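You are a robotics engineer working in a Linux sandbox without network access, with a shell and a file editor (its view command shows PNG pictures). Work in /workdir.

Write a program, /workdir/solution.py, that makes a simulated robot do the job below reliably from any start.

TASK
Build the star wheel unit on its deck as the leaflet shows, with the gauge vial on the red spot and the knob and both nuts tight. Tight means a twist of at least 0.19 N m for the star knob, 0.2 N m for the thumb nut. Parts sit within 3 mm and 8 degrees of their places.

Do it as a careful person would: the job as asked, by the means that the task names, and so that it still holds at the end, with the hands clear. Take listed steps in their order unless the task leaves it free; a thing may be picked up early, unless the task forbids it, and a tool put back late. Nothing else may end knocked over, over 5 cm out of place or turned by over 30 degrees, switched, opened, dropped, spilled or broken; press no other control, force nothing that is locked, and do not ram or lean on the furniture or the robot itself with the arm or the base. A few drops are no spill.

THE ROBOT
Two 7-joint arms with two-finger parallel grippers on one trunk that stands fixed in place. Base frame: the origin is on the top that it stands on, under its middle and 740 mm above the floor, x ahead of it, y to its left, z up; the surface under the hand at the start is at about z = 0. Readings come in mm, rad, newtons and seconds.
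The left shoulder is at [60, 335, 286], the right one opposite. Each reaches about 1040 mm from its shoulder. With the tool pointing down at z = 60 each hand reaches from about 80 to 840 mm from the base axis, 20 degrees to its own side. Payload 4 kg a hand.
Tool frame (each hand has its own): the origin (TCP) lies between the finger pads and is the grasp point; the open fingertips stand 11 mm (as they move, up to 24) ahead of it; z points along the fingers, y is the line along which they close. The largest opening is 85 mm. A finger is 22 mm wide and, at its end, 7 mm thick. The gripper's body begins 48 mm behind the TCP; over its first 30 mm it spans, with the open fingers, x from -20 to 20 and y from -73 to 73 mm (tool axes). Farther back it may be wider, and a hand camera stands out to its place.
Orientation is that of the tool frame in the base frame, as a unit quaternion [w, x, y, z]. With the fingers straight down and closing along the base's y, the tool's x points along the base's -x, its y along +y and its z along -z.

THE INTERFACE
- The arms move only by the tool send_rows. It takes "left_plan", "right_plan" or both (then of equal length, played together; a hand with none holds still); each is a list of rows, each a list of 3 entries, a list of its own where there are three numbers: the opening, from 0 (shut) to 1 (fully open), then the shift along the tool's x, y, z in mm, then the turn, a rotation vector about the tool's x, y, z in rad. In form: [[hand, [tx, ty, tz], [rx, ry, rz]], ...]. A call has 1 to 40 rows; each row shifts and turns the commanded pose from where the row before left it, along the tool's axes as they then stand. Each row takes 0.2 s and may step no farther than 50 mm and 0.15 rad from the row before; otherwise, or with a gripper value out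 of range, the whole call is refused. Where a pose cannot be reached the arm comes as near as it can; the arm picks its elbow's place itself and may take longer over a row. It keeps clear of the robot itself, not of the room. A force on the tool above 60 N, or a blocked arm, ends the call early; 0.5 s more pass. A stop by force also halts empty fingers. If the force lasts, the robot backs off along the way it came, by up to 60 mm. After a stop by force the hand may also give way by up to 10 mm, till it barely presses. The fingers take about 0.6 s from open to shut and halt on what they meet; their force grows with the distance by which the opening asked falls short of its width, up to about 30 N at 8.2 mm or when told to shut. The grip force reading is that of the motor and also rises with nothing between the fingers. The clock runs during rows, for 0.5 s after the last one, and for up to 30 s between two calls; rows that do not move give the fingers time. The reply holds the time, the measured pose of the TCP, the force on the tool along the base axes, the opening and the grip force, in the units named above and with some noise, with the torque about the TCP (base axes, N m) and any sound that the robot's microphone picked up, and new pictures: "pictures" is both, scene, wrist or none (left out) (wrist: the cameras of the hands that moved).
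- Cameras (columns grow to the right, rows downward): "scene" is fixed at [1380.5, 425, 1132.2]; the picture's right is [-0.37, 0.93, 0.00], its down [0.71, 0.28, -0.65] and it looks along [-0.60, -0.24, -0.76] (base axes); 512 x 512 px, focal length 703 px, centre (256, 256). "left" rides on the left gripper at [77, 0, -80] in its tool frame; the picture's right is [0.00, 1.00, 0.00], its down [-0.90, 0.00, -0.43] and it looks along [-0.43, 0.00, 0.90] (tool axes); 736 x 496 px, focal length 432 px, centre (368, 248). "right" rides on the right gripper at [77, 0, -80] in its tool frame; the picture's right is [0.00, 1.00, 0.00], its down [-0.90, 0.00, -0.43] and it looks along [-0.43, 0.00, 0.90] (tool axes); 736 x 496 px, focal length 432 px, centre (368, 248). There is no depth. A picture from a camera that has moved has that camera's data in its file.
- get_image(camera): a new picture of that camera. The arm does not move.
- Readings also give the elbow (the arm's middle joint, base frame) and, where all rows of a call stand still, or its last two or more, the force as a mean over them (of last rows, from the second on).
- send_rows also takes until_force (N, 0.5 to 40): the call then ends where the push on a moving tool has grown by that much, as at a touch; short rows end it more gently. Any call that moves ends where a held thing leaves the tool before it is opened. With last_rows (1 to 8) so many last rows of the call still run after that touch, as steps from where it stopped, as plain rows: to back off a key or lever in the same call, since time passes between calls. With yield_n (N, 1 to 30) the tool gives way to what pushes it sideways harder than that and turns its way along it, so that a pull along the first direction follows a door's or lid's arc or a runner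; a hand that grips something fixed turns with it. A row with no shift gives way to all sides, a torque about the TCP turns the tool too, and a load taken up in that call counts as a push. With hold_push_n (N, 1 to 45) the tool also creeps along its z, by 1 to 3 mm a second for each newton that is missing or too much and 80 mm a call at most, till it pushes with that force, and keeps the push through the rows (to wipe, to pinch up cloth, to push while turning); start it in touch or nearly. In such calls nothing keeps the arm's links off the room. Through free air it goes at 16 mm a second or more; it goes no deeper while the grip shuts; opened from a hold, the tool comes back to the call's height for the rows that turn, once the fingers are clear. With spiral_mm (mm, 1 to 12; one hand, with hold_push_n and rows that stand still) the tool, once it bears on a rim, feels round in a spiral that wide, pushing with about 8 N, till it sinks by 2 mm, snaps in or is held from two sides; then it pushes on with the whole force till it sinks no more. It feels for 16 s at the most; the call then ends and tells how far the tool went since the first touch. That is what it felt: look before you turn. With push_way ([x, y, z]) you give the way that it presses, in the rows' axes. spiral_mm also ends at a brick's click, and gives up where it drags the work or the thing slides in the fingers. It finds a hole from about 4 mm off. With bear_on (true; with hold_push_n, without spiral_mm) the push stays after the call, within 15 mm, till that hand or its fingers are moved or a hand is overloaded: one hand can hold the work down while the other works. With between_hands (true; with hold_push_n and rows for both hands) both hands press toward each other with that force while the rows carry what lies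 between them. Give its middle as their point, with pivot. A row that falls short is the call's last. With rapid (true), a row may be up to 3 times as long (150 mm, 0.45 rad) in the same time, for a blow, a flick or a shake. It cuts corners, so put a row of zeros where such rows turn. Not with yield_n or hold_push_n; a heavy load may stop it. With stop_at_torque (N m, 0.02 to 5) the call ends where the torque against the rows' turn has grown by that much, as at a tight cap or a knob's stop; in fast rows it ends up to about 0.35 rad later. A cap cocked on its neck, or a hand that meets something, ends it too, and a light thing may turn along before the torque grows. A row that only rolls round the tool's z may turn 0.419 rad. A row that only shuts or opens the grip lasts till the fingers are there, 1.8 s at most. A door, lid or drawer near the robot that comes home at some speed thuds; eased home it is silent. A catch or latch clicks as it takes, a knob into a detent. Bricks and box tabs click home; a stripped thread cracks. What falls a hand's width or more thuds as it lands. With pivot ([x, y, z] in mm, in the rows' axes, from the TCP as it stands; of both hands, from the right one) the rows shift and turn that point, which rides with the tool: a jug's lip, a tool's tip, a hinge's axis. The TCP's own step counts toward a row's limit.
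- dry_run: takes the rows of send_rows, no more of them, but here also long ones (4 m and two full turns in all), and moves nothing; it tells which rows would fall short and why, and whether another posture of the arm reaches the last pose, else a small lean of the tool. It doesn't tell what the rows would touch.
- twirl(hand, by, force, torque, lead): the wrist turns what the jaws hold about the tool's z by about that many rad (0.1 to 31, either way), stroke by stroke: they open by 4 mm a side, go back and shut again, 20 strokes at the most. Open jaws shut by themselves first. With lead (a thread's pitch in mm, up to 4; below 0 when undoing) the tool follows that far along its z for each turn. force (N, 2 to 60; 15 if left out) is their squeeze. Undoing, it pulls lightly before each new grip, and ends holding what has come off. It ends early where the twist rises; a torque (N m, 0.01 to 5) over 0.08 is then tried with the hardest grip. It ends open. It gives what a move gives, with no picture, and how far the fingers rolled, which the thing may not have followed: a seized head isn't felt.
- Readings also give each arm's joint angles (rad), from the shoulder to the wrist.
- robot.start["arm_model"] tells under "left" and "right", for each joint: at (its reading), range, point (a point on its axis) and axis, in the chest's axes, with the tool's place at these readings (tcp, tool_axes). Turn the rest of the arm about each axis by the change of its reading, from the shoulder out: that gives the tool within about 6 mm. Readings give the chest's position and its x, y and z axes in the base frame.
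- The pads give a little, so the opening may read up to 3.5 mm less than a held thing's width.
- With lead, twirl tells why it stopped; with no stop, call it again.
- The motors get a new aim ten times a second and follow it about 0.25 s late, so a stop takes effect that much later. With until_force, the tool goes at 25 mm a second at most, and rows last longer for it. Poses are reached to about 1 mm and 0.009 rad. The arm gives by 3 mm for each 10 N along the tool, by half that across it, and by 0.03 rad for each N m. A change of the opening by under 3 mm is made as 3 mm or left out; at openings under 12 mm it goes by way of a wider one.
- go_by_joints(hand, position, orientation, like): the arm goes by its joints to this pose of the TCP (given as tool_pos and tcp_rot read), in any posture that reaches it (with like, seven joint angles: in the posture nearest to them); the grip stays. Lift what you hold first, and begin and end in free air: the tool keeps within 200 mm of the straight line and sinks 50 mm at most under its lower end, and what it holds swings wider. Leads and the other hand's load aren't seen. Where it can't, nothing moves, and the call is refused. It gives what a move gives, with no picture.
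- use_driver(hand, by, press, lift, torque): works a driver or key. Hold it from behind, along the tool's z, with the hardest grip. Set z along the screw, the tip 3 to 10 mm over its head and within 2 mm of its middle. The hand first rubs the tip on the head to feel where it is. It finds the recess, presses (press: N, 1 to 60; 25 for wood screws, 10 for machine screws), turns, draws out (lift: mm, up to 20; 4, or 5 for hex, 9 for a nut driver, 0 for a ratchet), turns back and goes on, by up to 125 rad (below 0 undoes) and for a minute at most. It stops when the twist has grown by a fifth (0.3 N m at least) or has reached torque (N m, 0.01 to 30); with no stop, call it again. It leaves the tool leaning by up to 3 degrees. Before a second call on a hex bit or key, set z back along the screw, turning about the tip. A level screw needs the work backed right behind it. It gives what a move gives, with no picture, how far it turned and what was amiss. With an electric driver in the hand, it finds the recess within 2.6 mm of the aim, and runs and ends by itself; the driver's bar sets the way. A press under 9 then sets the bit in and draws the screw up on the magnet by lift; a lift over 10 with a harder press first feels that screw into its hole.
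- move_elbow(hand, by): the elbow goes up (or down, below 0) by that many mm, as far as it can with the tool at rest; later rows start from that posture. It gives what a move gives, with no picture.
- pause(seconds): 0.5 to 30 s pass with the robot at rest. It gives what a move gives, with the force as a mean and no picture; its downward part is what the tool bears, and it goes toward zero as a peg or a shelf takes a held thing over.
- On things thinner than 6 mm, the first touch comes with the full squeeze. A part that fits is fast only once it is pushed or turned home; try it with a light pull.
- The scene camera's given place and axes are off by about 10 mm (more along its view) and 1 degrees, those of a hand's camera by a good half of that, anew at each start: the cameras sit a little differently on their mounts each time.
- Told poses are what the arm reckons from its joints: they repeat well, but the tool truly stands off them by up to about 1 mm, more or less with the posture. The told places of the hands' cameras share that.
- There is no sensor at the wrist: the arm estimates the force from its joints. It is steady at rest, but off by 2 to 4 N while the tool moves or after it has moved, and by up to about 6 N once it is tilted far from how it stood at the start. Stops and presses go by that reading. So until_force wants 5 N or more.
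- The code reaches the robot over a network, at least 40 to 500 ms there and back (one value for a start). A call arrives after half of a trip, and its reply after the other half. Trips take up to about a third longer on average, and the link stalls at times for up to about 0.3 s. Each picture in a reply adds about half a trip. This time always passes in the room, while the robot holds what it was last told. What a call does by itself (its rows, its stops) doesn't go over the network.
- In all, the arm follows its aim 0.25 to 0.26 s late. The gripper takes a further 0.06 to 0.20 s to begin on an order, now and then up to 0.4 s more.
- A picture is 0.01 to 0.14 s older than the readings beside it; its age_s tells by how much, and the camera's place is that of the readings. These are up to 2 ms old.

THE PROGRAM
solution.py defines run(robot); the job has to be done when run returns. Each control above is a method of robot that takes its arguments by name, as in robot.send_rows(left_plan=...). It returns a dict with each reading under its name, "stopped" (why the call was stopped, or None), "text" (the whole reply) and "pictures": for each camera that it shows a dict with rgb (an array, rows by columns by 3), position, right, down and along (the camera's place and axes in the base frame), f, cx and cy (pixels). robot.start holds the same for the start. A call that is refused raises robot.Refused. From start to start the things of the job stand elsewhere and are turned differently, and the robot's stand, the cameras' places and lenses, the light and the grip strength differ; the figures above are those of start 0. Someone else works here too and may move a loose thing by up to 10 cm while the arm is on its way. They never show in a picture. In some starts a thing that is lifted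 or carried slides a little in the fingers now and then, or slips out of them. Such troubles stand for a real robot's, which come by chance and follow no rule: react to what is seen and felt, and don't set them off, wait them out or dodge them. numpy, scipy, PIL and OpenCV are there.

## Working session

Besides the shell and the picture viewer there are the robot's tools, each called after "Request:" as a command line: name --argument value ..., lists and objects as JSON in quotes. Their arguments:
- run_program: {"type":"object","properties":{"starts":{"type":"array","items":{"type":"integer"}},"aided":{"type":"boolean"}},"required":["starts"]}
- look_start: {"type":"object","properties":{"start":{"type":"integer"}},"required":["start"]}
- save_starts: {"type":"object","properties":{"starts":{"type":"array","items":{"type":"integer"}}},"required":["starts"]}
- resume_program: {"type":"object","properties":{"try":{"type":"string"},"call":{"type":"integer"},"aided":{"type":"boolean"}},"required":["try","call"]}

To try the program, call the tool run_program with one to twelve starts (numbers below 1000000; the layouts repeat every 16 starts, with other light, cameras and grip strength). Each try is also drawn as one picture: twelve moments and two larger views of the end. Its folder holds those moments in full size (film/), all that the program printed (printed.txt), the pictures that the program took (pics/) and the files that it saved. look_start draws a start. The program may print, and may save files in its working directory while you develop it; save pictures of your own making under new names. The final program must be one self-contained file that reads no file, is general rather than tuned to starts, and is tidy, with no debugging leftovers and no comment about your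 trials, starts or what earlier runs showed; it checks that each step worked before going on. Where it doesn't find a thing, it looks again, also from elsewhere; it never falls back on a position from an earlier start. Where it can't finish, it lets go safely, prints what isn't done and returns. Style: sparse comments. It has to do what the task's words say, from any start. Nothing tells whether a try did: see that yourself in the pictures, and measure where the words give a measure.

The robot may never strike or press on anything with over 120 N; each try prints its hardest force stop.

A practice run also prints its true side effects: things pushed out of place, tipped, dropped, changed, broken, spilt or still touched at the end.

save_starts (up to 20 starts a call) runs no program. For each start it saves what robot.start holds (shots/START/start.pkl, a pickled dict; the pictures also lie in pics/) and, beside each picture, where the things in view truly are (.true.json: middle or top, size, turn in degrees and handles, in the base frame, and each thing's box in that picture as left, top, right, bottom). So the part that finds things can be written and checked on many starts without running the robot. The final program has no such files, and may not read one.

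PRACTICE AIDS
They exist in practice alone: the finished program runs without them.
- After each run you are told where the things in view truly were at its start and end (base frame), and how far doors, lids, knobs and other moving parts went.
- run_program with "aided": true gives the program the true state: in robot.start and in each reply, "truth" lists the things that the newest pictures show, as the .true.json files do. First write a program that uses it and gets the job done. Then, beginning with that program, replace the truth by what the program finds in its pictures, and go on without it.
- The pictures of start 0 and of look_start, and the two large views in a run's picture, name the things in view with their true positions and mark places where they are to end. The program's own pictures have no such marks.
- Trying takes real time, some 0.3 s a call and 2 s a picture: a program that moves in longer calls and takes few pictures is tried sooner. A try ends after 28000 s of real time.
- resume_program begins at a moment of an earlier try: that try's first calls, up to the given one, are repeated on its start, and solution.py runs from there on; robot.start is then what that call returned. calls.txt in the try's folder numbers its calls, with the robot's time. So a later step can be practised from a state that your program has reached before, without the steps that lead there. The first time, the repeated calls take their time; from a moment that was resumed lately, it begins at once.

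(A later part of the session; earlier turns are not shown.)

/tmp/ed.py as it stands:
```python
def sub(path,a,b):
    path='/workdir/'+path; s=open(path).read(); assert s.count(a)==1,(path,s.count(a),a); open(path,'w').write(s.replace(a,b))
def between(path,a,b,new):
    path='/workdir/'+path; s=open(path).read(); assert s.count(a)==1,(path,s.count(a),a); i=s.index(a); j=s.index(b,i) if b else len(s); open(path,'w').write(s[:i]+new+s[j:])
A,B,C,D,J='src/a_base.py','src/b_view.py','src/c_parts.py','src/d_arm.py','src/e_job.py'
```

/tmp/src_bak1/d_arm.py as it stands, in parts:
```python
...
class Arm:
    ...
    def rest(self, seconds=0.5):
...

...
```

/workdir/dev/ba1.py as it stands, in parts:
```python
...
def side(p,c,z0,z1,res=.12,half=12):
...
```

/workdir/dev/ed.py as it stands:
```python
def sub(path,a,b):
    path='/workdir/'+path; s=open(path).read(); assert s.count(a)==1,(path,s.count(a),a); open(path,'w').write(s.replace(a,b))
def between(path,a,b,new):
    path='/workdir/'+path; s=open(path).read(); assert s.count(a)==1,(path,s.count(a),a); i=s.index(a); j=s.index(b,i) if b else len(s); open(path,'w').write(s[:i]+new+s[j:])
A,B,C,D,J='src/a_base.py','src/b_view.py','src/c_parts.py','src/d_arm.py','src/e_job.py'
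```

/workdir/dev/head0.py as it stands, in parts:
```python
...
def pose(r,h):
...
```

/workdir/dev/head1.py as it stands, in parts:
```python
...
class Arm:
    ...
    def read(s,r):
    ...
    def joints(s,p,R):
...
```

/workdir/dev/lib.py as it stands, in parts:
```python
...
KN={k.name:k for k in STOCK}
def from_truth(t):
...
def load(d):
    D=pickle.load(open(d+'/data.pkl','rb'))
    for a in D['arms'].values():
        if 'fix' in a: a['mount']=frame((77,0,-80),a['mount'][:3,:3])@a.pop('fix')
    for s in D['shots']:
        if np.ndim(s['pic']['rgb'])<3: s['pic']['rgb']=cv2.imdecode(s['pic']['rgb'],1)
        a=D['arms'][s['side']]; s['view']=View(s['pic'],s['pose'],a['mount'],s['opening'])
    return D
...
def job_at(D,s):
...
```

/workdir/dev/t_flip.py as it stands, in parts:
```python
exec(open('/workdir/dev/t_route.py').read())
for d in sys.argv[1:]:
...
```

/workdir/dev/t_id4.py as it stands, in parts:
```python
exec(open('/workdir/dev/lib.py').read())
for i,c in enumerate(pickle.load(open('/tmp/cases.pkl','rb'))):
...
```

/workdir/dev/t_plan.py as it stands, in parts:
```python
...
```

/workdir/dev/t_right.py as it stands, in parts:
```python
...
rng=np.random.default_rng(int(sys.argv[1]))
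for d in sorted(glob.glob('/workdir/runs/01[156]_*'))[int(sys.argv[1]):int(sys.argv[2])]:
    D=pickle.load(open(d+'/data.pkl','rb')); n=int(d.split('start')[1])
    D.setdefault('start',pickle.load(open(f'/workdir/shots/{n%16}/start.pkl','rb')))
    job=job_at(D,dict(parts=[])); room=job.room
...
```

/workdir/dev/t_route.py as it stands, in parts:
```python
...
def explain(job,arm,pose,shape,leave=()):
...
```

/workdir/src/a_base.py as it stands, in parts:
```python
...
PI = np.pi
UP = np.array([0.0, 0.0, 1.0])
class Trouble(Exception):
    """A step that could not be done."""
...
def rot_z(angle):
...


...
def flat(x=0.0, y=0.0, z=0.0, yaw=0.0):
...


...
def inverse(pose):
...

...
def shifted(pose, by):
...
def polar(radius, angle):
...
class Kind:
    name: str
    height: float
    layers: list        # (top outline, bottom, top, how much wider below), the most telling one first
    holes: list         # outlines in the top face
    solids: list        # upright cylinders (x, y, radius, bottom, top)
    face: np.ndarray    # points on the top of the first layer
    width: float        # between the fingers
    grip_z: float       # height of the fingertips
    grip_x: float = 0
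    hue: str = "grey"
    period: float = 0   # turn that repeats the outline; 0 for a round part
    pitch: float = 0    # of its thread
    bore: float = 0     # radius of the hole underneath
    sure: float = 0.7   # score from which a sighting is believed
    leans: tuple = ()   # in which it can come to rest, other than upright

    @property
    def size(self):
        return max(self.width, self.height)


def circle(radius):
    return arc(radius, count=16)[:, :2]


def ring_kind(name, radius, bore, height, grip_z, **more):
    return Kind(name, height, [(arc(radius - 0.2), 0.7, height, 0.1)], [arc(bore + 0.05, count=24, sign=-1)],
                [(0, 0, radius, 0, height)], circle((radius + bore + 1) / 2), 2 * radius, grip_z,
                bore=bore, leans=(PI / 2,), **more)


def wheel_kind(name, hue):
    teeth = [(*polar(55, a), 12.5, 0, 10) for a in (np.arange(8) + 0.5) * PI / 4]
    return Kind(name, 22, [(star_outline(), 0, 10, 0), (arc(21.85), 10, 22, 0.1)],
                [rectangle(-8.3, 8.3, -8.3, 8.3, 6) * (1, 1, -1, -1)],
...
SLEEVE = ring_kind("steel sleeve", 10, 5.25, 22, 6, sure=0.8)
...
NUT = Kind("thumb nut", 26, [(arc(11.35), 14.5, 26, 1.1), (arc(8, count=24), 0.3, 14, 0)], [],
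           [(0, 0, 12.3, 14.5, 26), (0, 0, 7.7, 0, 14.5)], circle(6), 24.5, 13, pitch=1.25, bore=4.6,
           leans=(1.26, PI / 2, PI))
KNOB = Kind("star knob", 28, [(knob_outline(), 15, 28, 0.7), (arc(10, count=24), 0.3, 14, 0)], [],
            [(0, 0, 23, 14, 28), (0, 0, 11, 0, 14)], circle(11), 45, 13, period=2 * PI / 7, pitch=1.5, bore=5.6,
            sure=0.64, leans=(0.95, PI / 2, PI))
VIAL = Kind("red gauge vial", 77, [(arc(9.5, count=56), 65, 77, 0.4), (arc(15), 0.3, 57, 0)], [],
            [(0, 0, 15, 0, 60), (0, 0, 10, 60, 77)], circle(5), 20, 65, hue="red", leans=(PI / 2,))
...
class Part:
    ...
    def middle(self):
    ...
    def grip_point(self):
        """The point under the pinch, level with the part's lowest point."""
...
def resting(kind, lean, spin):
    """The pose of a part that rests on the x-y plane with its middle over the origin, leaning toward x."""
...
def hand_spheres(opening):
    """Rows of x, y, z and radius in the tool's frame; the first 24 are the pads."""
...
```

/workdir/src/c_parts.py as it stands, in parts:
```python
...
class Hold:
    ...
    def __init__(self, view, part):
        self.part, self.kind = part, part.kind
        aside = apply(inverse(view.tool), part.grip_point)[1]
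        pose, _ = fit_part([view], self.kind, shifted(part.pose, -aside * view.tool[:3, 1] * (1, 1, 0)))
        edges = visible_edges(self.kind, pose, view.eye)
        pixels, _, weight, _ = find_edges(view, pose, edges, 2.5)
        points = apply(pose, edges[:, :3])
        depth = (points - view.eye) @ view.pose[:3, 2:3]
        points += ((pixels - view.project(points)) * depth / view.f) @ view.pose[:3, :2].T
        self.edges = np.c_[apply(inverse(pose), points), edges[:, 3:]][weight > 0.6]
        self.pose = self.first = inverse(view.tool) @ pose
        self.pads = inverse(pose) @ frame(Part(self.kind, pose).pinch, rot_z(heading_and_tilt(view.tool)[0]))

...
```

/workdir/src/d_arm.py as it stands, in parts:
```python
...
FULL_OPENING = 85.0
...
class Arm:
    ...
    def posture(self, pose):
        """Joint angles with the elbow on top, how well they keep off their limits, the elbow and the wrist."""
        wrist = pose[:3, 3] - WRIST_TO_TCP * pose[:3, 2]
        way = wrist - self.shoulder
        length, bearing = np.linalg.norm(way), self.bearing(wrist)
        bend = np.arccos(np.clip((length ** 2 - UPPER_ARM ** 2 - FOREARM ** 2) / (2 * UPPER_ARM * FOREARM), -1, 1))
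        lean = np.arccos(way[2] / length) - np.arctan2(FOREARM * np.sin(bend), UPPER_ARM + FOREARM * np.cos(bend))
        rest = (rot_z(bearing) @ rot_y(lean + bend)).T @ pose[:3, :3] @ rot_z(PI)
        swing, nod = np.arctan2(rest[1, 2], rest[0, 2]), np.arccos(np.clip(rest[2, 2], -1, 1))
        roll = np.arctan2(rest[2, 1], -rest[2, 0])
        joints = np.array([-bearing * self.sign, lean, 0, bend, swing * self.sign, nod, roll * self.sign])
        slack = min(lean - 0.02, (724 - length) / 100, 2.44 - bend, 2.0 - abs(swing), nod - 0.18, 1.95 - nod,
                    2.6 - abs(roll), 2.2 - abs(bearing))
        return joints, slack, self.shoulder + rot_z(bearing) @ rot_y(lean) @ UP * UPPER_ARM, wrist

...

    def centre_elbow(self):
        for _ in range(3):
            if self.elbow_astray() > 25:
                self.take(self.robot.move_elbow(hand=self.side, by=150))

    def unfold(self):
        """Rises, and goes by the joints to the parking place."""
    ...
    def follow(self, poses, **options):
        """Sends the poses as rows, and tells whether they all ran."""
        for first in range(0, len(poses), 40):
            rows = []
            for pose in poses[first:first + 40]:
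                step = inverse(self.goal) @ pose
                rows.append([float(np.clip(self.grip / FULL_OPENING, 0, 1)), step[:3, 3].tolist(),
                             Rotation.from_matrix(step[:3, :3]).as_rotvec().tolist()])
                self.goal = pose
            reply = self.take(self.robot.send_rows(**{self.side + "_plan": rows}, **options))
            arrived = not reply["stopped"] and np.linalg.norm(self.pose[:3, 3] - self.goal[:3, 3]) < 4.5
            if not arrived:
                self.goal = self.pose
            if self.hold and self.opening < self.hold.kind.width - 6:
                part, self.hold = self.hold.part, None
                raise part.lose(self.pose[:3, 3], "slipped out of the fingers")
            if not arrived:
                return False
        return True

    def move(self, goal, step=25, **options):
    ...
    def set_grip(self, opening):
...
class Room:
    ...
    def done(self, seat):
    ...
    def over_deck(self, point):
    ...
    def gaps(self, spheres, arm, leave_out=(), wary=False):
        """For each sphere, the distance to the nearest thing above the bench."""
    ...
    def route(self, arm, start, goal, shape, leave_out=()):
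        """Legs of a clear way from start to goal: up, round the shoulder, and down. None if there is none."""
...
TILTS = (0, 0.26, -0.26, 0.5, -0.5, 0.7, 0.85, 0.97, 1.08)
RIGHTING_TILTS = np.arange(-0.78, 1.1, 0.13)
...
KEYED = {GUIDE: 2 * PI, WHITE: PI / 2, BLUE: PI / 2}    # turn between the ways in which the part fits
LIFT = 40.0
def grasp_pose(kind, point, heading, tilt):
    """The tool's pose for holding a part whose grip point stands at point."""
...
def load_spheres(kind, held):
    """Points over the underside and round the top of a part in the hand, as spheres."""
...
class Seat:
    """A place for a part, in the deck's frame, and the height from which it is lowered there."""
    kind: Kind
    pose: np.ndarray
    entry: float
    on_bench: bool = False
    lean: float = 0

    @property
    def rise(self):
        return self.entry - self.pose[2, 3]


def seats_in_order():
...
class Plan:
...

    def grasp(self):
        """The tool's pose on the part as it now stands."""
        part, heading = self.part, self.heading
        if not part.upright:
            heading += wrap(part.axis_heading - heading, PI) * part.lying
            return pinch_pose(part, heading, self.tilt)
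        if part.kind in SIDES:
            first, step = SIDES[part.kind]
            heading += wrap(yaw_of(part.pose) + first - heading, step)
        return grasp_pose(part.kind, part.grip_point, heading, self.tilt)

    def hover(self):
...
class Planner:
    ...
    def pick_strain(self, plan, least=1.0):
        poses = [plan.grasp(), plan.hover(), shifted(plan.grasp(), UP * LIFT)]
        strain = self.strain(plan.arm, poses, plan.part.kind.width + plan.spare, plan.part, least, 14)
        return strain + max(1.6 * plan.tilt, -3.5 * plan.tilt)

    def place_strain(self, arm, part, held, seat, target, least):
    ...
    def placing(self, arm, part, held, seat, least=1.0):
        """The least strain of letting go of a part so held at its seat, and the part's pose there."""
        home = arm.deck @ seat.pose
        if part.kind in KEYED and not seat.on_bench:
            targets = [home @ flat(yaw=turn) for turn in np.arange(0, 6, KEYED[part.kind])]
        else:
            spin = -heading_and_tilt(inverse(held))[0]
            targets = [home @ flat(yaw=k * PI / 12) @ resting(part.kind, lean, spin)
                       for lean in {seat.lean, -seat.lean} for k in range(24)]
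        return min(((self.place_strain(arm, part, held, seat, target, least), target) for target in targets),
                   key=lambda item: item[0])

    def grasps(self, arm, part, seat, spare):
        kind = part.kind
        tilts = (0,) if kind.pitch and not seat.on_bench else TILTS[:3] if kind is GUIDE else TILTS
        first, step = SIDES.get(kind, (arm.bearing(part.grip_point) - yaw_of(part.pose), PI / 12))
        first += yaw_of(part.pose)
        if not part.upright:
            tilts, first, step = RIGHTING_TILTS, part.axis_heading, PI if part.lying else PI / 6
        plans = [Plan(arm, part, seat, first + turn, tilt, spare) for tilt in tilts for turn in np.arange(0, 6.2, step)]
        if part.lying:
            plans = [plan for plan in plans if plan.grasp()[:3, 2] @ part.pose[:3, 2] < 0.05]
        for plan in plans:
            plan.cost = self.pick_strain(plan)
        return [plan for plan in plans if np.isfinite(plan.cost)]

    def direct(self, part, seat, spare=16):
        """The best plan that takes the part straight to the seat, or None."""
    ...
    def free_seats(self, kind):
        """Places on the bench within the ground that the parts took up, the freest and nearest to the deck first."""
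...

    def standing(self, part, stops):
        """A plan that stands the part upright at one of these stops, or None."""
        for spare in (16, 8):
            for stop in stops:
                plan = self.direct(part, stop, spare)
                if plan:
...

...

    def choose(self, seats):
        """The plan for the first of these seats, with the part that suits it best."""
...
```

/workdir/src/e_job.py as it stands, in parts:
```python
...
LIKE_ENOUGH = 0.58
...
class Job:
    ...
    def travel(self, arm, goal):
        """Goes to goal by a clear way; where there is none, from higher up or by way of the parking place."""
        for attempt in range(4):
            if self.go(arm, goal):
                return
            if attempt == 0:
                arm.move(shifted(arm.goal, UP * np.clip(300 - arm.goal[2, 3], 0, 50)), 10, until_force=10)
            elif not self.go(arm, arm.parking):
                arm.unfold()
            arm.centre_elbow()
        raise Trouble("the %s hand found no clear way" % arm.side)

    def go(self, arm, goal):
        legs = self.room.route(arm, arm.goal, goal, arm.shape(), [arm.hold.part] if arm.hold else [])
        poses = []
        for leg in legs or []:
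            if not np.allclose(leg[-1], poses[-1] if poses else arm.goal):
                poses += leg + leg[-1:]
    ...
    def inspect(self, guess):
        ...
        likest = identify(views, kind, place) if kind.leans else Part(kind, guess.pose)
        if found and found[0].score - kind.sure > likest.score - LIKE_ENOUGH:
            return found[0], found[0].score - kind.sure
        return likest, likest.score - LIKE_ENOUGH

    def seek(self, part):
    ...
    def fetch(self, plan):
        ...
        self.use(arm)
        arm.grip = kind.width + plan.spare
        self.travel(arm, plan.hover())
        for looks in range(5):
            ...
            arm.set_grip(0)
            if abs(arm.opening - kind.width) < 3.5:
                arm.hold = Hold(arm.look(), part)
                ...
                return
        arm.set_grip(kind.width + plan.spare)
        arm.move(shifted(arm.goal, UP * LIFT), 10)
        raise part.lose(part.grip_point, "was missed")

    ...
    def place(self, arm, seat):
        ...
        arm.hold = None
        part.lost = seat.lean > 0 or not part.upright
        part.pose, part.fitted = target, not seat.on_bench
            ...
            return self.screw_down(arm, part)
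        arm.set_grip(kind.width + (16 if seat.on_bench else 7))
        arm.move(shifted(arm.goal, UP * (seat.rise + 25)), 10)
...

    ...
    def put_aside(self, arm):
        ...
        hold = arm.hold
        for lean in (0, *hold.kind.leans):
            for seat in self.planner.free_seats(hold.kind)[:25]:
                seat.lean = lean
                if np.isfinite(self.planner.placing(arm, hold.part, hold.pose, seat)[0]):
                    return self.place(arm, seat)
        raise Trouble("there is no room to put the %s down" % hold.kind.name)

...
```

```bash
cd /workdir && (python3 dev/t_plan.py 0 16 > /tmp/plan_before.txt); cat > /tmp/e5.py <<'E'
exec(open('/workdir/dev/ed.py').read())
sub(D,'''        slack = min(lean - 0.02, (724 - length) / 100, 2.44 - bend, 2.0 - abs(swing), nod - 0.18, 1.95 - nod,
                    2.6 - abs(roll), 2.2 - abs(bearing))
''','''        slack = min(lean - 0.02, (724 - length) / 100, 2.44 - bend, rest[0, 2] - 0.17, 1.95 - nod,
                    2.6 - abs(roll), 2.2 - abs(bearing))
''')
sub(D,'if self.hold and self.opening < self.hold.kind.width - 6:','if self.hold and self.opening < self.hold.width / 2:')
sub(C,'''        self.part, self.kind = part, part.kind
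''','''        self.part, self.kind, self.width = part, part.kind, view.opening
''')
sub(D,'''    on_bench: bool = False
    lean: float = 0
''','''    on_bench: bool = False
    lean: float = 0     # in which the part is set down; None for the one that it had
''')
sub(D,'''    def grasp(self):
        """The tool's pose on the part as it now stands."""
        part, heading = self.part, self.heading
''','''    @property
    def rough(self):
        """Whether a tumbled part is only to be shifted, for which any grasp will do."""
        return self.seat.lean is None and not self.part.upright

    @property
    def opening(self):
        if self.rough:
            rim = load_spheres(self.part.kind, self.part.pose)[:, :3] - self.part.middle
            return 2 * np.abs(rim @ rot_z(self.heading)[:, 1]).max() + self.spare
        return self.part.kind.width + self.spare

    def grasp(self):
        """The tool's pose on the part as it now stands."""
        part, heading = self.part, self.heading
        if self.rough:
            return grasp_pose(part.kind, np.r_[part.middle[:2], part.grip_point[2] + 4.5 - part.kind.grip_z], heading, self.tilt)
''')
sub(D,'''        poses = [plan.grasp(), plan.hover(), shifted(plan.grasp(), UP * LIFT)]
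        strain = self.strain(plan.arm, poses, plan.part.kind.width + plan.spare, plan.part, least, 14)
        return strain + max(1.6 * plan.tilt, -3.5 * plan.tilt)
''','''        if plan.opening > FULL_OPENING:
            return np.inf
        poses = [plan.grasp(), plan.hover(), shifted(plan.grasp(), UP * LIFT)]
        strain = self.strain(plan.arm, poses, plan.opening, plan.part, least, 14)
        return strain + max(1.6 * plan.tilt, -3.5 * plan.tilt) + plan.rough * plan.opening / 10
''')
sub(D,'''            targets = [home @ flat(yaw=turn) for turn in np.arange(0, 6, KEYED[part.kind])]
        else:
''','''            targets = [home @ flat(yaw=turn) for turn in np.arange(0, 6, KEYED[part.kind])]
        elif seat.lean is None:
            centred = shifted(part.pose, -np.r_[part.middle[:2], part.grip_point[2]])
            targets = [home @ flat(yaw=k * PI / 12) @ centred for k in range(24)]
        else:
''')
between(D,'        if not part.upright:\n            tilts, first, step = RIGHTING','        for plan in plans:\n            plan.cost','''        aligned = part.lying and seat.lean is not None
        if not part.upright:
            tilts, first, step = TILTS if seat.lean is None else RIGHTING_TILTS, part.axis_heading, PI if aligned else PI / 6
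        plans = [Plan(arm, part, seat, first + turn, tilt, spare) for tilt in tilts for turn in np.arange(0, 6.2, step)]
        if aligned:
            plans = [plan for plan in plans if plan.grasp()[:3, 2] @ part.pose[:3, 2] < 0.05]
''')
between(D,'    def standing(self','    def choose(self','''    def options(self, part, stops, lean):
        """Plans that set the part down at one of these stops, those with the wider opening first."""
        for spare in (16, 8):
            for stop in stops:
                plan = self.direct(part, replace(stop, lean=lean), spare)
                if plan:
                    yield plan

    def righting(self, part):
        """A plan that stands a tumbled part up, or else lays or shifts it to where that can be done."""
        stops = self.free_seats(part.kind)[:30:2]
        for lean in (0 if part.lying else PI / 2, None):
            for plan in self.options(part, stops, lean):
                after = Part(part.kind, plan.target)
                if not after.lying or any(self.options(after, stops[:5], 0)):
                    return plan
        raise Trouble("no hand can stand the %s up" % part.kind.name)

''')
sub(J,'''        arm.grip = kind.width + plan.spare
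''','''        arm.grip = plan.opening
''')
sub(J,'if abs(arm.opening - kind.width) < 3.5:','if abs(arm.opening - kind.width) < 3.5 or plan.rough and arm.opening > 6:')
sub(J,'''        arm.set_grip(kind.width + plan.spare)
''','''        arm.set_grip(plan.opening)
''')
sub(J,'part.lost = seat.lean > 0 or not part.upright','part.lost = not part.upright')
sub(J,'arm.set_grip(kind.width + (16 if seat.on_bench else 7))','arm.set_grip(arm.opening + 16 if seat.on_bench else kind.width + 7)')
between(J,'''        for lean in (0, *hold.kind.leans):''','''        raise Trouble("there is no room''','''        for seat in self.planner.free_seats(hold.kind)[:25]:
            seat.lean = None
            if np.isfinite(self.planner.placing(arm, hold.part, hold.pose, seat)[0]):
                return self.place(arm, seat)
''')
sub(J,'''        for attempt in range(4):
            if self.go(arm, goal):''','''        for attempt in range(4):
            if arm.wrist_flipped():
                arm.unfold()
            if self.go(arm, goal):''')
sub(D,'''    def centre_elbow(self):''','''    def wrist_flipped(self):
        return self.joints[5] < 0

    def centre_elbow(self):''')
sub(J,'''        if found and found[0].score - kind.sure > likest.score - LIKE_ENOUGH:
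            return found[0], found[0].score - kind.sure
        return likest, likest.score - LIKE_ENOUGH
''','''        margin = likest.score - LIKE_ENOUGH
        on_its_head = margin > 0 and not likest.upright and not likest.lying
        if found and found[0].score - kind.sure > margin and not on_its_head:
            return found[0], found[0].score - kind.sure
        return likest, margin
''')
E
python3 /tmp/e5.py; python3 dev/t_plan.py 0 16 > /tmp/plan_after.txt; diff <(sed 's/ [0-9]*s$//' /tmp/plan_before.txt) <(sed 's/ [0-9]*s$//' /tmp/plan_after.txt); cat /tmp/plan_after.txt
```

```text
1,2c1,2
< 0 col:r0.5/1.7 whe:l0.7/1.6 spa:l0.0/0.4 whe:l0.5/1.4 sle:l0.3/0.5 sle:l0.0/0.1 gui:l0.0/0.2 nut:l0.0/1.0 nut:l0.0/0.0 via:l1.0/2.3 dis:l-0.3/1.1 kno:l0.0/0.2
< 8 col:r0.5/1.8 whe:r0.3/0.7 spa:r0.0/0.5 whe:l0.0/0.1 sle:l0.0/0.1 sle:l0.0/0.4 gui:l0.0/1.6 nut:l0.0/0.0 nut:r0.0/0.0 via:l0.0/0.0 dis:l0.0/0.0 kno:r0.0/0.0
---
> 0 col:r0.5/1.7 whe:l0.5/1.6 spa:l0.0/0.4 whe:l0.5/1.4 sle:l0.0/0.0 sle:l0.3/0.6 gui:l0.0/0.2 nut:l0.0/1.0 nut:l0.0/0.0 via:l0.8/2.4 dis:l-0.3/1.1 kno:l0.0/0.2
> 8 col:r-0.5/1.8 whe:r0.3/0.7 spa:r0.0/0.5 whe:l0.0/0.1 sle:l0.0/0.1 sle:l0.0/0.4 gui:l0.0/1.6 nut:l0.0/0.0 nut:r0.0/0.0 via:l0.0/0.0 dis:l0.0/0.0 kno:r0.0/0.0
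4,7c4,7
< 2 col:r0.5/1.6 whe:l0.5/1.3 spa:l0.0/0.2 whe:l0.8/2.2 sle:l0.0/0.0 sle:l0.0/0.3 gui:l-0.3/1.4 nut:l0.0/0.0 nut:l0.0/0.0 via:l0.3/0.4 dis:l0.0/0.1 kno:l0.0/0.0
< 3 col:r0.5/1.7 whe:l0.0/0.0 spa:l0.0/0.0 whe:l0.5/1.1 sle:l0.0/0.0 sle:l0.0/0.4 gui:l-0.3/1.5 nut:l0.0/0.4 nut:l0.0/0.6 via:l0.3/0.4 dis:l0.0/0.1 RELAY-kno:r-0.3/1.1 kno:l0.0/0.0
< 4 col:r0.5/1.7 whe:l0.0/0.0 spa:l0.0/0.0 whe:l0.5/1.0 sle:l0.0/0.0 sle:l0.0/1.0 gui:l0.3/1.0 nut:l0.0/0.2 nut:l0.0/0.5 via:l0.8/2.1 dis:l0.0/0.0 kno:l0.0/0.0
< 5 col:l0.5/1.6 whe:l0.3/0.4 spa:l0.0/0.0 whe:l0.7/1.6 sle:r0.0/0.4 sle:l0.0/0.1 gui:l0.0/0.1 nut:l0.0/0.0 nut:l0.0/1.0 via:l0.5/1.0 dis:l0.3/0.4 kno:l0.0/0.0
---
> 2 col:r0.5/1.7 whe:l0.5/1.4 spa:l0.0/0.2 whe:l0.8/2.4 sle:l0.0/0.0 sle:l0.0/0.2 gui:l-0.3/1.4 nut:l0.0/0.0 nut:l0.0/0.0 via:l0.3/0.4 dis:l0.0/0.1 kno:l0.0/0.0
> 3 col:r0.5/1.7 whe:l0.0/0.0 spa:l0.0/0.0 whe:l0.5/1.2 sle:l0.0/0.0 sle:l0.0/0.3 gui:l-0.3/1.6 nut:l0.0/0.4 nut:l0.0/0.6 via:l0.3/0.4 dis:l0.0/0.1 RELAY-kno:r-0.3/1.1 kno:l0.0/0.0
> 4 col:l-0.5/1.8 whe:l0.0/0.0 spa:l0.0/0.0 whe:l0.5/1.1 sle:l0.0/0.0 sle:l0.0/1.0 gui:l0.3/1.2 nut:l0.0/0.2 nut:l0.0/0.5 via:l0.8/2.1 dis:l0.0/0.0 kno:l0.0/0.0
> 5 col:r0.5/1.6 whe:l0.3/0.4 spa:l0.0/0.0 whe:l0.7/1.6 sle:r0.0/0.4 sle:l0.0/0.1 gui:l0.0/0.1 nut:l0.0/0.0 nut:l0.0/1.0 via:l0.5/1.1 dis:l0.3/0.4 kno:l0.0/0.0
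9,16c9,16
< 6 col:r0.5/1.3 whe:l0.3/0.4 spa:l0.0/0.0 whe:l0.7/1.6 sle:r0.0/0.5 sle:l0.0/0.2 gui:l0.0/0.0 nut:l0.0/0.0 nut:l0.0/0.2 via:r1.0/3.0 dis:l0.0/0.0 kno:l0.0/0.0
< 7 col:l0.5/1.5 whe:l0.3/1.0 spa:l0.0/0.0 whe:l0.8/2.1 sle:l0.0/0.1 sle:l0.0/0.0 gui:l0.0/0.1 nut:l0.0/0.0 nut:l0.0/0.0 via:l0.5/1.0 dis:l0.3/0.4 kno:l0.0/0.3
< 9 col:l-0.5/1.8 whe:l0.0/0.0 spa:l0.0/0.0 whe:l0.5/1.1 sle:l0.0/0.0 sle:l0.0/0.0 gui:l0.0/0.1 nut:l0.0/0.0 nut:l0.0/0.0 via:l1.0/2.6 dis:l0.0/0.0 kno:r0.0/0.6
< 10 col:l0.5/1.4 whe:l0.0/0.0 spa:l0.0/0.3 whe:l0.7/1.6 sle:r0.0/0.6 sle:l0.0/0.0 gui:l0.0/0.4 nut:l0.0/0.0 nut:l0.0/0.0 via:l0.3/0.4 dis:l0.0/0.0 RELAY-kno:r-0.3/1.3 kno:l0.0/0.0
< 11 col:l0.5/1.6 whe:l0.5/1.1 spa:l0.0/0.0 whe:l0.7/1.6 sle:l0.0/0.5 sle:l0.0/0.6 gui:l0.3/0.9 nut:l0.0/0.0 nut:l0.0/0.0 via:l0.7/1.5 dis:l0.0/0.2 kno:l0.0/0.0
< 12 col:l-0.5/1.8 whe:l0.8/2.4 spa:l0.0/0.0 whe:l0.5/1.5 sle:l0.3/0.5 sle:l0.0/0.0 gui:l0.0/0.6 nut:l0.0/0.0 nut:l0.0/0.0 via:l0.5/1.5 dis:r0.3/1.3 kno:l0.0/0.0
< 13 col:r0.5/1.8 whe:l0.0/0.4 spa:l0.0/0.0 whe:l0.5/1.0 sle:l0.0/0.0 sle:l0.0/0.0 gui:l0.0/0.1 nut:r0.0/1.2 nut:l0.0/0.7 via:l0.7/1.8 dis:r0.0/0.6 kno:r0.0/0.5
< 14 col:l-0.5/1.8 whe:l0.3/0.4 spa:l0.0/0.2 whe:l0.8/2.0 sle:l0.0/0.0 sle:l0.0/0.6 gui:l0.3/0.7 nut:l0.0/0.1 RELAY-nut:r0.3/1.0 nut:l0.0/0.0 via:l0.7/1.7 dis:r0.3/1.1 kno:l0.0/0.0
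---
> 6 col:r0.5/1.3 whe:l0.3/0.4 spa:l0.0/0.0 whe:l0.7/1.7 sle:r0.0/0.5 sle:l0.0/0.2 gui:l0.0/0.0 nut:l0.0/0.0 nut:l0.0/0.2 via:r0.7/3.3 dis:l0.0/0.0 kno:l0.0/0.0
> 7 col:l0.5/1.6 whe:l0.3/1.0 spa:l0.0/0.0 whe:l0.8/2.1 sle:l0.0/0.1 sle:l0.0/0.0 gui:l0.0/0.1 nut:l0.0/0.0 nut:l0.0/0.0 via:l0.5/1.1 dis:l0.3/0.4 kno:l0.0/0.3
> 9 col:l-0.5/1.8 whe:l0.0/0.0 spa:l0.0/0.0 whe:l0.5/1.3 sle:l0.0/0.0 sle:l0.0/0.0 gui:l0.0/0.1 nut:l0.0/0.0 nut:l0.0/0.0 via:l1.0/2.6 dis:l0.0/0.0 kno:r0.0/0.6
> 10 col:l0.5/1.5 whe:l0.0/0.0 spa:l0.0/0.3 whe:l0.7/1.6 sle:r0.0/0.6 sle:l0.0/0.0 gui:l0.0/0.4 nut:l0.0/0.0 nut:l0.0/0.0 via:l0.3/0.4 dis:l0.0/0.0 RELAY-kno:r-0.3/1.3 kno:l0.0/0.0
> 11 col:l0.5/1.7 whe:l0.5/1.1 spa:l0.0/0.0 whe:l0.7/1.6 sle:l0.0/0.5 sle:l0.0/0.6 gui:l0.3/0.9 nut:l0.0/0.0 nut:l0.0/0.0 via:l0.7/1.5 dis:l0.0/0.2 kno:l0.0/0.0
> 12 col:l-0.5/1.8 whe:l0.8/2.7 spa:l0.0/0.0 whe:l0.7/1.6 sle:l0.0/0.0 sle:l0.3/0.6 gui:l0.0/0.6 nut:l0.0/0.0 nut:l0.0/0.0 via:l0.5/1.6 dis:r0.3/1.3 kno:l0.0/0.0
> 13 col:r0.5/1.8 whe:l0.0/0.4 spa:l0.0/0.0 whe:l0.5/1.1 sle:l0.0/0.0 sle:l0.0/0.0 gui:l0.0/0.1 nut:r0.0/1.2 nut:l0.0/0.7 via:l0.7/1.8 dis:r0.0/0.6 kno:l0.0/0.5
> 14 col:l-0.5/1.8 whe:l0.3/0.4 spa:l0.0/0.2 whe:l0.8/2.2 sle:l0.0/0.0 sle:l0.0/0.6 gui:l0.3/0.7 nut:l0.0/0.1 RELAY-nut:l-0.3/1.1 nut:l0.0/0.0 via:l0.7/1.7 dis:r0.3/1.1 kno:l0.0/0.0
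0 col:r0.5/1.7 whe:l0.5/1.6 spa:l0.0/0.4 whe:l0.5/1.4 sle:l0.0/0.0 sle:l0.3/0.6 gui:l0.0/0.2 nut:l0.0/1.0 nut:l0.0/0.0 via:l0.8/2.4 dis:l-0.3/1.1 kno:l0.0/0.2 7s
8 col:r-0.5/1.8 whe:r0.3/0.7 spa:r0.0/0.5 whe:l0.0/0.1 sle:l0.0/0.1 sle:l0.0/0.4 gui:l0.0/1.6 nut:l0.0/0.0 nut:r0.0/0.0 via:l0.0/0.0 dis:l0.0/0.0 kno:r0.0/0.0 7s
1 col:r0.5/1.6 whe:l0.3/0.5 spa:r0.0/0.6 whe:l0.5/1.6 sle:l0.0/0.0 sle:l0.0/0.0 gui:l0.0/0.2 nut:l0.0/0.7 nut:l0.0/0.0 via:l0.0/0.0 dis:l0.0/0.0 kno:l0.0/0.0 8s
2 col:r0.5/1.7 whe:l0.5/1.4 spa:l0.0/0.2 whe:l0.8/2.4 sle:l0.0/0.0 sle:l0.0/0.2 gui:l-0.3/1.4 nut:l0.0/0.0 nut:l0.0/0.0 via:l0.3/0.4 dis:l0.0/0.1 kno:l0.0/0.0 7s
3 col:r0.5/1.7 whe:l0.0/0.0 spa:l0.0/0.0 whe:l0.5/1.2 sle:l0.0/0.0 sle:l0.0/0.3 gui:l-0.3/1.6 nut:l0.0/0.4 nut:l0.0/0.6 via:l0.3/0.4 dis:l0.0/0.1 RELAY-kno:r-0.3/1.1 kno:l0.0/0.0 9s
4 col:l-0.5/1.8 whe:l0.0/0.0 spa:l0.0/0.0 whe:l0.5/1.1 sle:l0.0/0.0 sle:l0.0/1.0 gui:l0.3/1.2 nut:l0.0/0.2 nut:l0.0/0.5 via:l0.8/2.1 dis:l0.0/0.0 kno:l0.0/0.0 8s
5 col:r0.5/1.6 whe:l0.3/0.4 spa:l0.0/0.0 whe:l0.7/1.6 sle:r0.0/0.4 sle:l0.0/0.1 gui:l0.0/0.1 nut:l0.0/0.0 nut:l0.0/1.0 via:l0.5/1.1 dis:l0.3/0.4 kno:l0.0/0.0 7s
15 col:r-0.5/1.8 whe:r0.3/0.8 spa:l0.0/0.0 whe:l0.0/0.1 sle:l0.0/0.1 sle:l-0.3/1.0 gui:r0.0/0.1 nut:l0.0/0.2 nut:r0.0/0.0 via:l0.0/0.0 dis:r-0.3/0.9 RELAY-kno:l0.3/0.4 kno:l0.0/0.0 8s
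6 col:r0.5/1.3 whe:l0.3/0.4 spa:l0.0/0.0 whe:l0.7/1.7 sle:r0.0/0.5 sle:l0.0/0.2 gui:l0.0/0.0 nut:l0.0/0.0 nut:l0.0/0.2 via:r0.7/3.3 dis:l0.0/0.0 kno:l0.0/0.0 7s
7 col:l0.5/1.6 whe:l0.3/1.0 spa:l0.0/0.0 whe:l0.8/2.1 sle:l0.0/0.1 sle:l0.0/0.0 gui:l0.0/0.1 nut:l0.0/0.0 nut:l0.0/0.0 via:l0.5/1.1 dis:l0.3/0.4 kno:l0.0/0.3 6s
9 col:l-0.5/1.8 whe:l0.0/0.0 spa:l0.0/0.0 whe:l0.5/1.3 sle:l0.0/0.0 sle:l0.0/0.0 gui:l0.0/0.1 nut:l0.0/0.0 nut:l0.0/0.0 via:l1.0/2.6 dis:l0.0/0.0 kno:r0.0/0.6 7s
10 col:l0.5/1.5 whe:l0.0/0.0 spa:l0.0/0.3 whe:l0.7/1.6 sle:r0.0/0.6 sle:l0.0/0.0 gui:l0.0/0.4 nut:l0.0/0.0 nut:l0.0/0.0 via:l0.3/0.4 dis:l0.0/0.0 RELAY-kno:r-0.3/1.3 kno:l0.0/0.0 7s
11 col:l0.5/1.7 whe:l0.5/1.1 spa:l0.0/0.0 whe:l0.7/1.6 sle:l0.0/0.5 sle:l0.0/0.6 gui:l0.3/0.9 nut:l0.0/0.0 nut:l0.0/0.0 via:l0.7/1.5 dis:l0.0/0.2 kno:l0.0/0.0 7s
12 col:l-0.5/1.8 whe:l0.8/2.7 spa:l0.0/0.0 whe:l0.7/1.6 sle:l0.0/0.0 sle:l0.3/0.6 gui:l0.0/0.6 nut:l0.0/0.0 nut:l0.0/0.0 via:l0.5/1.6 dis:r0.3/1.3 kno:l0.0/0.0 7s
13 col:r0.5/1.8 whe:l0.0/0.4 spa:l0.0/0.0 whe:l0.5/1.1 sle:l0.0/0.0 sle:l0.0/0.0 gui:l0.0/0.1 nut:r0.0/1.2 nut:l0.0/0.7 via:l0.7/1.8 dis:r0.0/0.6 kno:l0.0/0.5 8s
14 col:l-0.5/1.8 whe:l0.3/0.4 spa:l0.0/0.2 whe:l0.8/2.2 sle:l0.0/0.0 sle:l0.0/0.6 gui:l0.3/0.7 nut:l0.0/0.1 RELAY-nut:l-0.3/1.1 nut:l0.0/0.0 via:l0.7/1.7 dis:r0.3/1.1 kno:l0.0/0.0 8s
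```

```bash
cd /workdir && cat > dev/t_mc.py <<'E'
exec(open('/workdir/dev/lib.py').read())
import os
if not os.path.exists('/tmp/layouts.pkl'):
    L=[]
    for d in sorted(glob.glob('/workdir/runs/01[156]_*')):
        D=pickle.load(open(d+'/data.pkl','rb')); n=int(d.split('start')[1])
        st=D.get('start') or pickle.load(open(f'/workdir/shots/{n%16}/start.pkl','rb'))
        L.append((n%16,dict(start=st,arms=D['arms'],leaflet=D['leaflet'],truth=D['truth'])))
    pickle.dump(L,open('/tmp/layouts.pkl','wb'))
mode,seed=sys.argv[1],int(sys.argv[2]); rng=np.random.default_rng(seed); BAD=[]
def routes(job,b):
    room,arm,p=job.room,b.arm,b.part; held=inverse(b.grasp())@p.pose; bad=''
    if room.route(arm,arm.parking,b.hover(),hand_spheres(b.opening)) is None: bad+='(IN)'
    sh=np.vstack([hand_spheres(p.kind.width),load_spheres(p.kind,held)]); top=shifted(b.target,UP*(b.seat.rise+10))@inverse(held)
    if room.route(arm,shifted(b.grasp(),UP*LIFT),top,sh,[p]) is None: bad+='(CARRY)'
    keep=p.pose; p.pose=b.target
    if room.route(arm,shifted(top,UP*15),arm.parking,hand_spheres(p.kind.width+7)) is None: bad+='(OUT)'
    p.pose=keep
    if bad: BAD.append((n,[(q.kind.name,q.pose,q.fitted,q.lost) for q in room.parts],bad,arm.side,b.hover(),b.grasp(),top,sh,room.parts.index(p)))
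    return bad
for n,D in pickle.load(open('/tmp/layouts.pkl','rb'))[int(sys.argv[3]):int(sys.argv[4])]:
    job=job_at(D,dict(parts=[])); room=job.room
    room.parts=[from_truth(t) for t in D['truth'] if t['name'] in KN]
    room.ground=cv2.convexHull(np.array([p.grip_point[:2] for p in room.parts],np.float32))
    out=[]; t0=time.time()
    for seats in seats_in_order():
        for i in range(len(seats)):
            kind=seats[0].kind; p=[q for q in room.parts if q.kind is kind and not q.fitted][0]; keep=p.pose
            def free(): return room.gaps(load_spheres(kind,p.pose),None,[p]).min()>(1 if mode=='t' else 8) and not room.over_deck(p.middle)
            for lean in kind.leans if mode=='t' and kind in (NUT,SLEEVE,KNOB,VIAL) else (0,)*3 if mode=='m' else ():
                for _ in range(80):
                    p.pose=flat(*(keep[:2,3]+rng.normal(0,30,2)),0,rng.uniform(0,7))@resting(kind,lean,0) if lean else shifted(keep,np.r_[polar(rng.uniform(50,100),rng.uniform(0,7)),0])
                    if free(): break
                else: continue
                s='%s%.0f'%(kind.name.split()[-1][:3],np.degrees(lean)); at=p.middle.round()[:2]
                for _ in range(4):
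                    try: b=job.planner.choose(seats[i:])
                    except Trouble: s+=':NONE%s'%at; break
                    s+=':%s%s%s'%('~'*b.rough,b.arm.side[0],routes(job,b))
                    if not b.seat.on_bench or b.part is not p: break
                    p.pose=b.target
                    if lean and p.upright: break
                else: s+=':LOOP'
                if mode=='t' or 'N' in s or '(' in s or 'LOOP' in s: out.append(s)
            p.pose=keep
            for _ in range(3):
                b=job.planner.choose(seats[i:]); bad=routes(job,b)
                if bad: out.append('MAIN '+kind.name+bad)
                b.part.pose=b.target; b.part.fitted=not b.seat.on_bench
                if b.part.fitted: break
    print(n,' '.join(out),'%.0fs'%(time.time()-t0),flush=True)
pickle.dump(BAD,open('/tmp/bad_%s%s.pkl'%(mode,sys.argv[3]),'wb'))
E
python3 dev/t_mc.py n 0 0 1; (timeout 570 python3 dev/t_mc.py t 0 0 4 > /tmp/o1 2>&1 & timeout 570 python3 dev/t_mc.py t 1 4 8 > /tmp/o2 2>&1; wait); cat /tmp/o1 /tmp/o2
```

```text
0  10s
0 sle90:~l:r sle90:~l:l nut72:r nut90:l nut180:r:l nut72:l nut90:r nut180:r:l via90:~r:l kno54:l kno90:r kno180:r:r 74s
8 sle90:l sle90:~l:r nut72:l nut90:l nut180:l:l nut72:r nut90:r nut180:l:r via90:l kno54:r kno90:~r:r kno180:l:l 130s
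1 sle90:r sle90:~l:l nut72:r nut90:r nut180:~l:l:r nut72:r nut90:~l:r nut180:r:l via90:l kno54:l kno90:l kno180:r:r 116s
2 sle90:l sle90:r nut72:l nut90:r(CARRY) nut180:r:l nut72:r nut90:~r:l nut180:r:l via90:~l:r(CARRY) kno54:l kno90:l kno180:r:r 63s
3 sle90:~l:r sle90:~l:r nut72:l nut90:~l:r nut180:l:r nut72:~l:r nut90:l nut180:l:r(CARRY) via90:l kno54:r(CARRY) kno90:~r:r kno180:r:l 106s
4 sle90:l sle90:~l:l nut72:l nut90:l nut180:r:l nut72:r nut90:l nut180:r:l via90:~l:l kno54:l kno90:l kno180:r:l 43s
5 sle90:l sle90:r nut72:l nut90:r nut180:r(CARRY):l nut72:~l:r nut90:~l:r nut180:l:l via90:~l:l kno54:l kno90:l kno180:r:l 56s
15 sle90:~l:r sle90:~l:r nut72:r nut90:l nut180:l:r nut72:r nut90:r nut180:l:l via90:l(CARRY)(OUT) kno54:l kno90:~r:r kno180:l:l 110s
```

```bash
cd /workdir && cat > /tmp/t.py <<'E'
exec(open('/workdir/dev/t_route.py').read())
L=dict(pickle.load(open('/tmp/layouts.pkl','rb')))
for f in sys.argv[1:]:
  for n,parts,bad,side,hover,grasp,top,sh,i in pickle.load(open(f,'rb')):
    job=job_at(L[n],dict(parts=parts)); arm=[a for a in job.arms if a.side==side][0]; p=job.room.parts[i]
    print(n,p.kind.name,bad,side)
    for nm,g in (('from',shifted(grasp,UP*LIFT)),('to',top)):
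        print('  ',nm,explain(job,arm,g,sh,[p])); print('      slack by z',[round(arm.posture(shifted(g,UP*z))[1],2) for z in range(0,300,40)].__str__().replace('np.float64',''))
E
python3 /tmp/t.py /tmp/bad_t0.pkl /tmp/bad_t4.pkl
```

```text
2 thumb nut (CARRY) right
   from [476. 237.  68.] ht [-2.4  -0.52] slack 0.06 j [0.99 0.88 0.   1.44 0.4  0.33 2.54] hand 88@[488. 196.  88.] links 84@[ 208. -103.  508.   73.]
      slack by z [(0.06), (-0.02), (-0.08), (-0.13), (-0.16), (-0.19), (-0.22), (-0.24)]
   to [826. -11.  60.] ht [-0.52  1.05] slack 0.15 j [ 0.7   1.42  0.    0.59  1.19  1.07 -1.83] hand 24@[721.  50.  79.] links 49@[ 166. -240.  307.   60.]
      slack by z [(0.15), (0.17), (0.2), (0.22), (0.19), (0.13), (0.04), (-0.06)]
2 red gauge vial (CARRY) right
   from [586. 179.  69.] ht [2.13 0.65] slack 0.05 j [ 0.51  1.35  0.    0.43 -0.66  1.44  1.74] hand 38@[568. 141.  86.] links 54@[ 179. -263.  317.   60.]
      slack by z [(0.05), (0.03), (-0.02), (-0.09), (-0.19), (-0.3), (-0.43), (-0.58)]
   to [827. -11. 114.] ht [ 2.62 -0.92] slack 0.16 j [0.67 1.32 0.   0.55 0.98 1.1  1.55] hand 28@[713.  54. 111.] links 56@[ 166. -245.  321.   60.]
      slack by z [(0.16), (0.14), (0.09), (0.03), (-0.06), (-0.16), (-0.29), (-0.43)]
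3 thumb nut (CARRY) right
   from [741.  36.  68.] ht [1.57 0.65] slack 0.19 j [ 0.26  1.28  0.    0.58 -0.68  1.19  1.55] hand 38@[695.   8. 105.] links 56@[ 320. -262.  365.   69.]
      slack by z [(0.19), (0.16), (0.11), (0.04), (-0.05), (-0.17), (-0.3), (-0.45)]
   to [264.  35.  62.] ht [ 1.31 -0.92] slack 0.05 j [1.15 1.24 0.   0.92 0.13 1.9  0.14] hand 45@[298. 162.  59.] links 45@[167. -88. 377.  69.]
      slack by z [(0.05), (-0.0), (-0.07), (-0.14), (-0.22), (-0.32), (-0.42), (-0.53)]
3 star knob (CARRY) right
   from [215. 208.  81.] ht [-3.    0.13] slack 0.48 j [ 1.23  0.85  0.    1.31 -0.13  1.04  2.12] hand 73@[171. 226. 248.] links 18@[167. -32. 563.  77.]
      slack by z [(0.48), (0.49), (0.5), (0.52), (0.52), (0.4), (0.28), (0.14)]
   to [260.  32.  61.] ht [ 1.57 -0.82] slack 0.27 j [1.24 1.11 0.   1.14 0.24 1.68 0.25] hand 84@[308.  58.  76.] links 16@[161. -32. 441.  73.]
      slack by z [(0.27), (0.21), (0.14), (0.06), (-0.02), (-0.12), (-0.21), (-0.32)]
5 thumb nut (CARRY) right
   from [432. 102.  64.] ht [-0.89  1.04] slack 0.24 j [ 1.26  1.32  0.    0.82  0.81  1.7  -2.36] hand 36@[453.  95.  40.] links 16@[163.  -6. 373.  73.]
      slack by z [(0.24), (0.22), (0.18), (0.14), (0.08), (0.03), (-0.03), (-0.1)]
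   to [590. 219.  53.] ht [ 3.14 -0.53] slack 0.48 j [0.97 1.14 0.   0.89 0.58 0.88 1.84] hand 49@[467. 220. 101.] links 68@[ 132. -224.  344.   60.]
      slack by z [(0.48), (0.52), (0.5), (0.42), (0.32), (0.2), (0.05), (-0.11)]
15 red gauge vial (CARRY)(OUT) left
   from [402. 518.  73.] ht [0.54 0.  ] slack 0.38 j [-0.5   0.54  0.    2.02  0.    0.58 -0.04] hand 248@[434. 465. 155.] links 107@[123. 365. 406.  60.]
      slack by z [(0.38), (0.44), (0.37), (0.3), (0.25), (0.21), (0.18), (0.17)]
   to [357. 302. 101.] ht [-0.79  1.57] slack 0.02 j [-1.18  1.46  0.    2.42 -1.27  1.31 -2.44] hand 93@[173. 486. 101.] links 47@[113. 459. 302.  60.]
      slack by z [(0.02), (-0.06), (-0.13), (-0.18), (-0.2), (-0.35), (-0.53), (-0.32)]
```

```bash
cd /workdir && cat > /tmp/e6.py <<'E'
exec(open('/workdir/dev/ed.py').read())
sub(J,'''            if attempt == 0:
                arm.move(shifted(arm.goal, UP * np.clip(300 - arm.goal[2, 3], 0, 50)), 10, until_force=10)
            elif not self.go(arm, arm.parking):
                arm.unfold()
            arm.centre_elbow()
''','''            arm.centre_elbow()
            if self.go(arm, arm.parking):
                continue
            if attempt:
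                arm.unfold()
            else:
                arm.move(shifted(arm.goal, UP * 50), 10, until_force=10)
''')
sub(J,'''where there is none, from higher up or by way of the parking place."""''','''where there is none, by way of the parking place or from higher up."""''')
sub(D,'''                return np.inf
        elif part.kind.pitch:
''','''                return np.inf
            poses.append(shifted(release, UP * 2 * LIFT))
        elif part.kind.pitch:
''')
sub('dev/t_mc.py','''top,sh,[p]) is None: bad+='(CARRY)\'''','''top,sh,[p]) is None: bad+='(CARRY)' if room.route(arm,shifted(b.grasp(),UP*LIFT),arm.parking,sh,[p]) is None or room.route(arm,arm.parking,top,sh,[p]) is None else '(via)\'''')
E
python3 /tmp/e6.py;  (timeout 570 python3 dev/t_mc.py t 0 0 6 > /tmp/o1 2>&1 & timeout 570 python3 dev/t_mc.py t 1 6 12 > /tmp/o2 2>&1; wait); cat /tmp/o1 /tmp/o2; python3 /tmp/t.py /tmp/bad_t0.pkl /tmp/bad_t6.pkl | grep -A4 'CARRY\|OUT\|(IN'
```

```text
0 sle90:~l:r sle90:~l:l nut72:r nut90:l nut180:r:l nut72:l nut90:r nut180:r:l via90:~r:l kno54:l kno90:r kno180:r:r 78s
8 sle90:l sle90:~l:r nut72:l nut90:l nut180:l:l nut72:r nut90:r nut180:l:r via90:l kno54:r kno90:~r:r kno180:l:l 131s
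1 sle90:r sle90:~l:l nut72:r nut90:r nut180:~l:l:r nut72:r nut90:~l:r nut180:r:l via90:l kno54:l kno90:l kno180:r:r 119s
2 sle90:l sle90:r nut72:l nut90:r(via) nut180:r:l nut72:r nut90:~r:l nut180:r:l via90:~l:r(via) kno54:l kno90:l kno180:r:r 69s
3 sle90:l sle90:~l:r nut72:r nut90:~l:l(via) nut180:l:r nut72:r(via) nut90:~l:l nut180:l:r via90:~r:l kno54:r kno90:~l:l kno180:l:r 78s
4 sle90:r sle90:r nut72:r nut90:r nut180:r:l nut72:~r:l nut90:l nut180:r:l via90:r(via) kno54:l kno90:l kno180:r:l 57s
5 sle90:l sle90:~l:r nut72:l nut90:l nut180:l:l nut72:~l:r nut90:l nut180:l:l via90:l kno54:l kno90:l kno180:r:l 65s
15 sle90:~l:r sle90:l nut72:r nut90:r nut180:l:l nut72:r nut90:r nut180:l:l via90:r(via) kno54:~r:l kno90:r kno180:l:l 49s
6 sle90:~l:l sle90:r nut72:l nut90:l nut180:l:l nut72:~l:r(via) nut90:~l:r nut180:r:l via90:NONE[ 930. -205.] kno54:l kno90:l kno180:r:l 53s
7 sle90:~l:l sle90:~l:r nut72:l nut90:l nut180:l:l nut72:r nut90:l nut180:r:l via90:~r:l kno54:l kno90:r kno180:l:l 94s
9 sle90:l sle90:l nut72:~l:r nut90:~l:l nut180:l:l nut72:~l:r nut90:l nut180:l:l via90:r(via) kno54:l kno90:~r:r kno180:r:l 96s
10 sle90:r sle90:l nut72:l nut90:r(via) nut180:r:l nut72:l nut90:l nut180:r:l via90:l kno54:~r:l kno90:l kno180:r:l 32s
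```

```bash
cd /workdir && (timeout 570 python3 dev/t_mc.py m 0 0 8 > /tmp/o1 2>&1 & timeout 570 python3 dev/t_mc.py m 1 8 16 > /tmp/o2 2>&1; wait); cat /tmp/o1 /tmp/o2
```

```text
0  38s
8  43s
1  35s
2  35s
3  45s
4  45s
5 dis0:l(IN)(CARRY) 45s
15 gui0:NONE[ 577. -202.] 48s
6  34s
7  36s
9 via0:NONE[1021.  -57.] via0:NONE[1068.  -16.] 49s
10 gui0:NONE[ 349. -273.] 40s
11  32s
12 whe0:NONE[1039.   59.] dis0:r(via) 42s
13 MAIN thumb nut(via) 39s
14 whe0:NONE[1058.  109.] 43s
```

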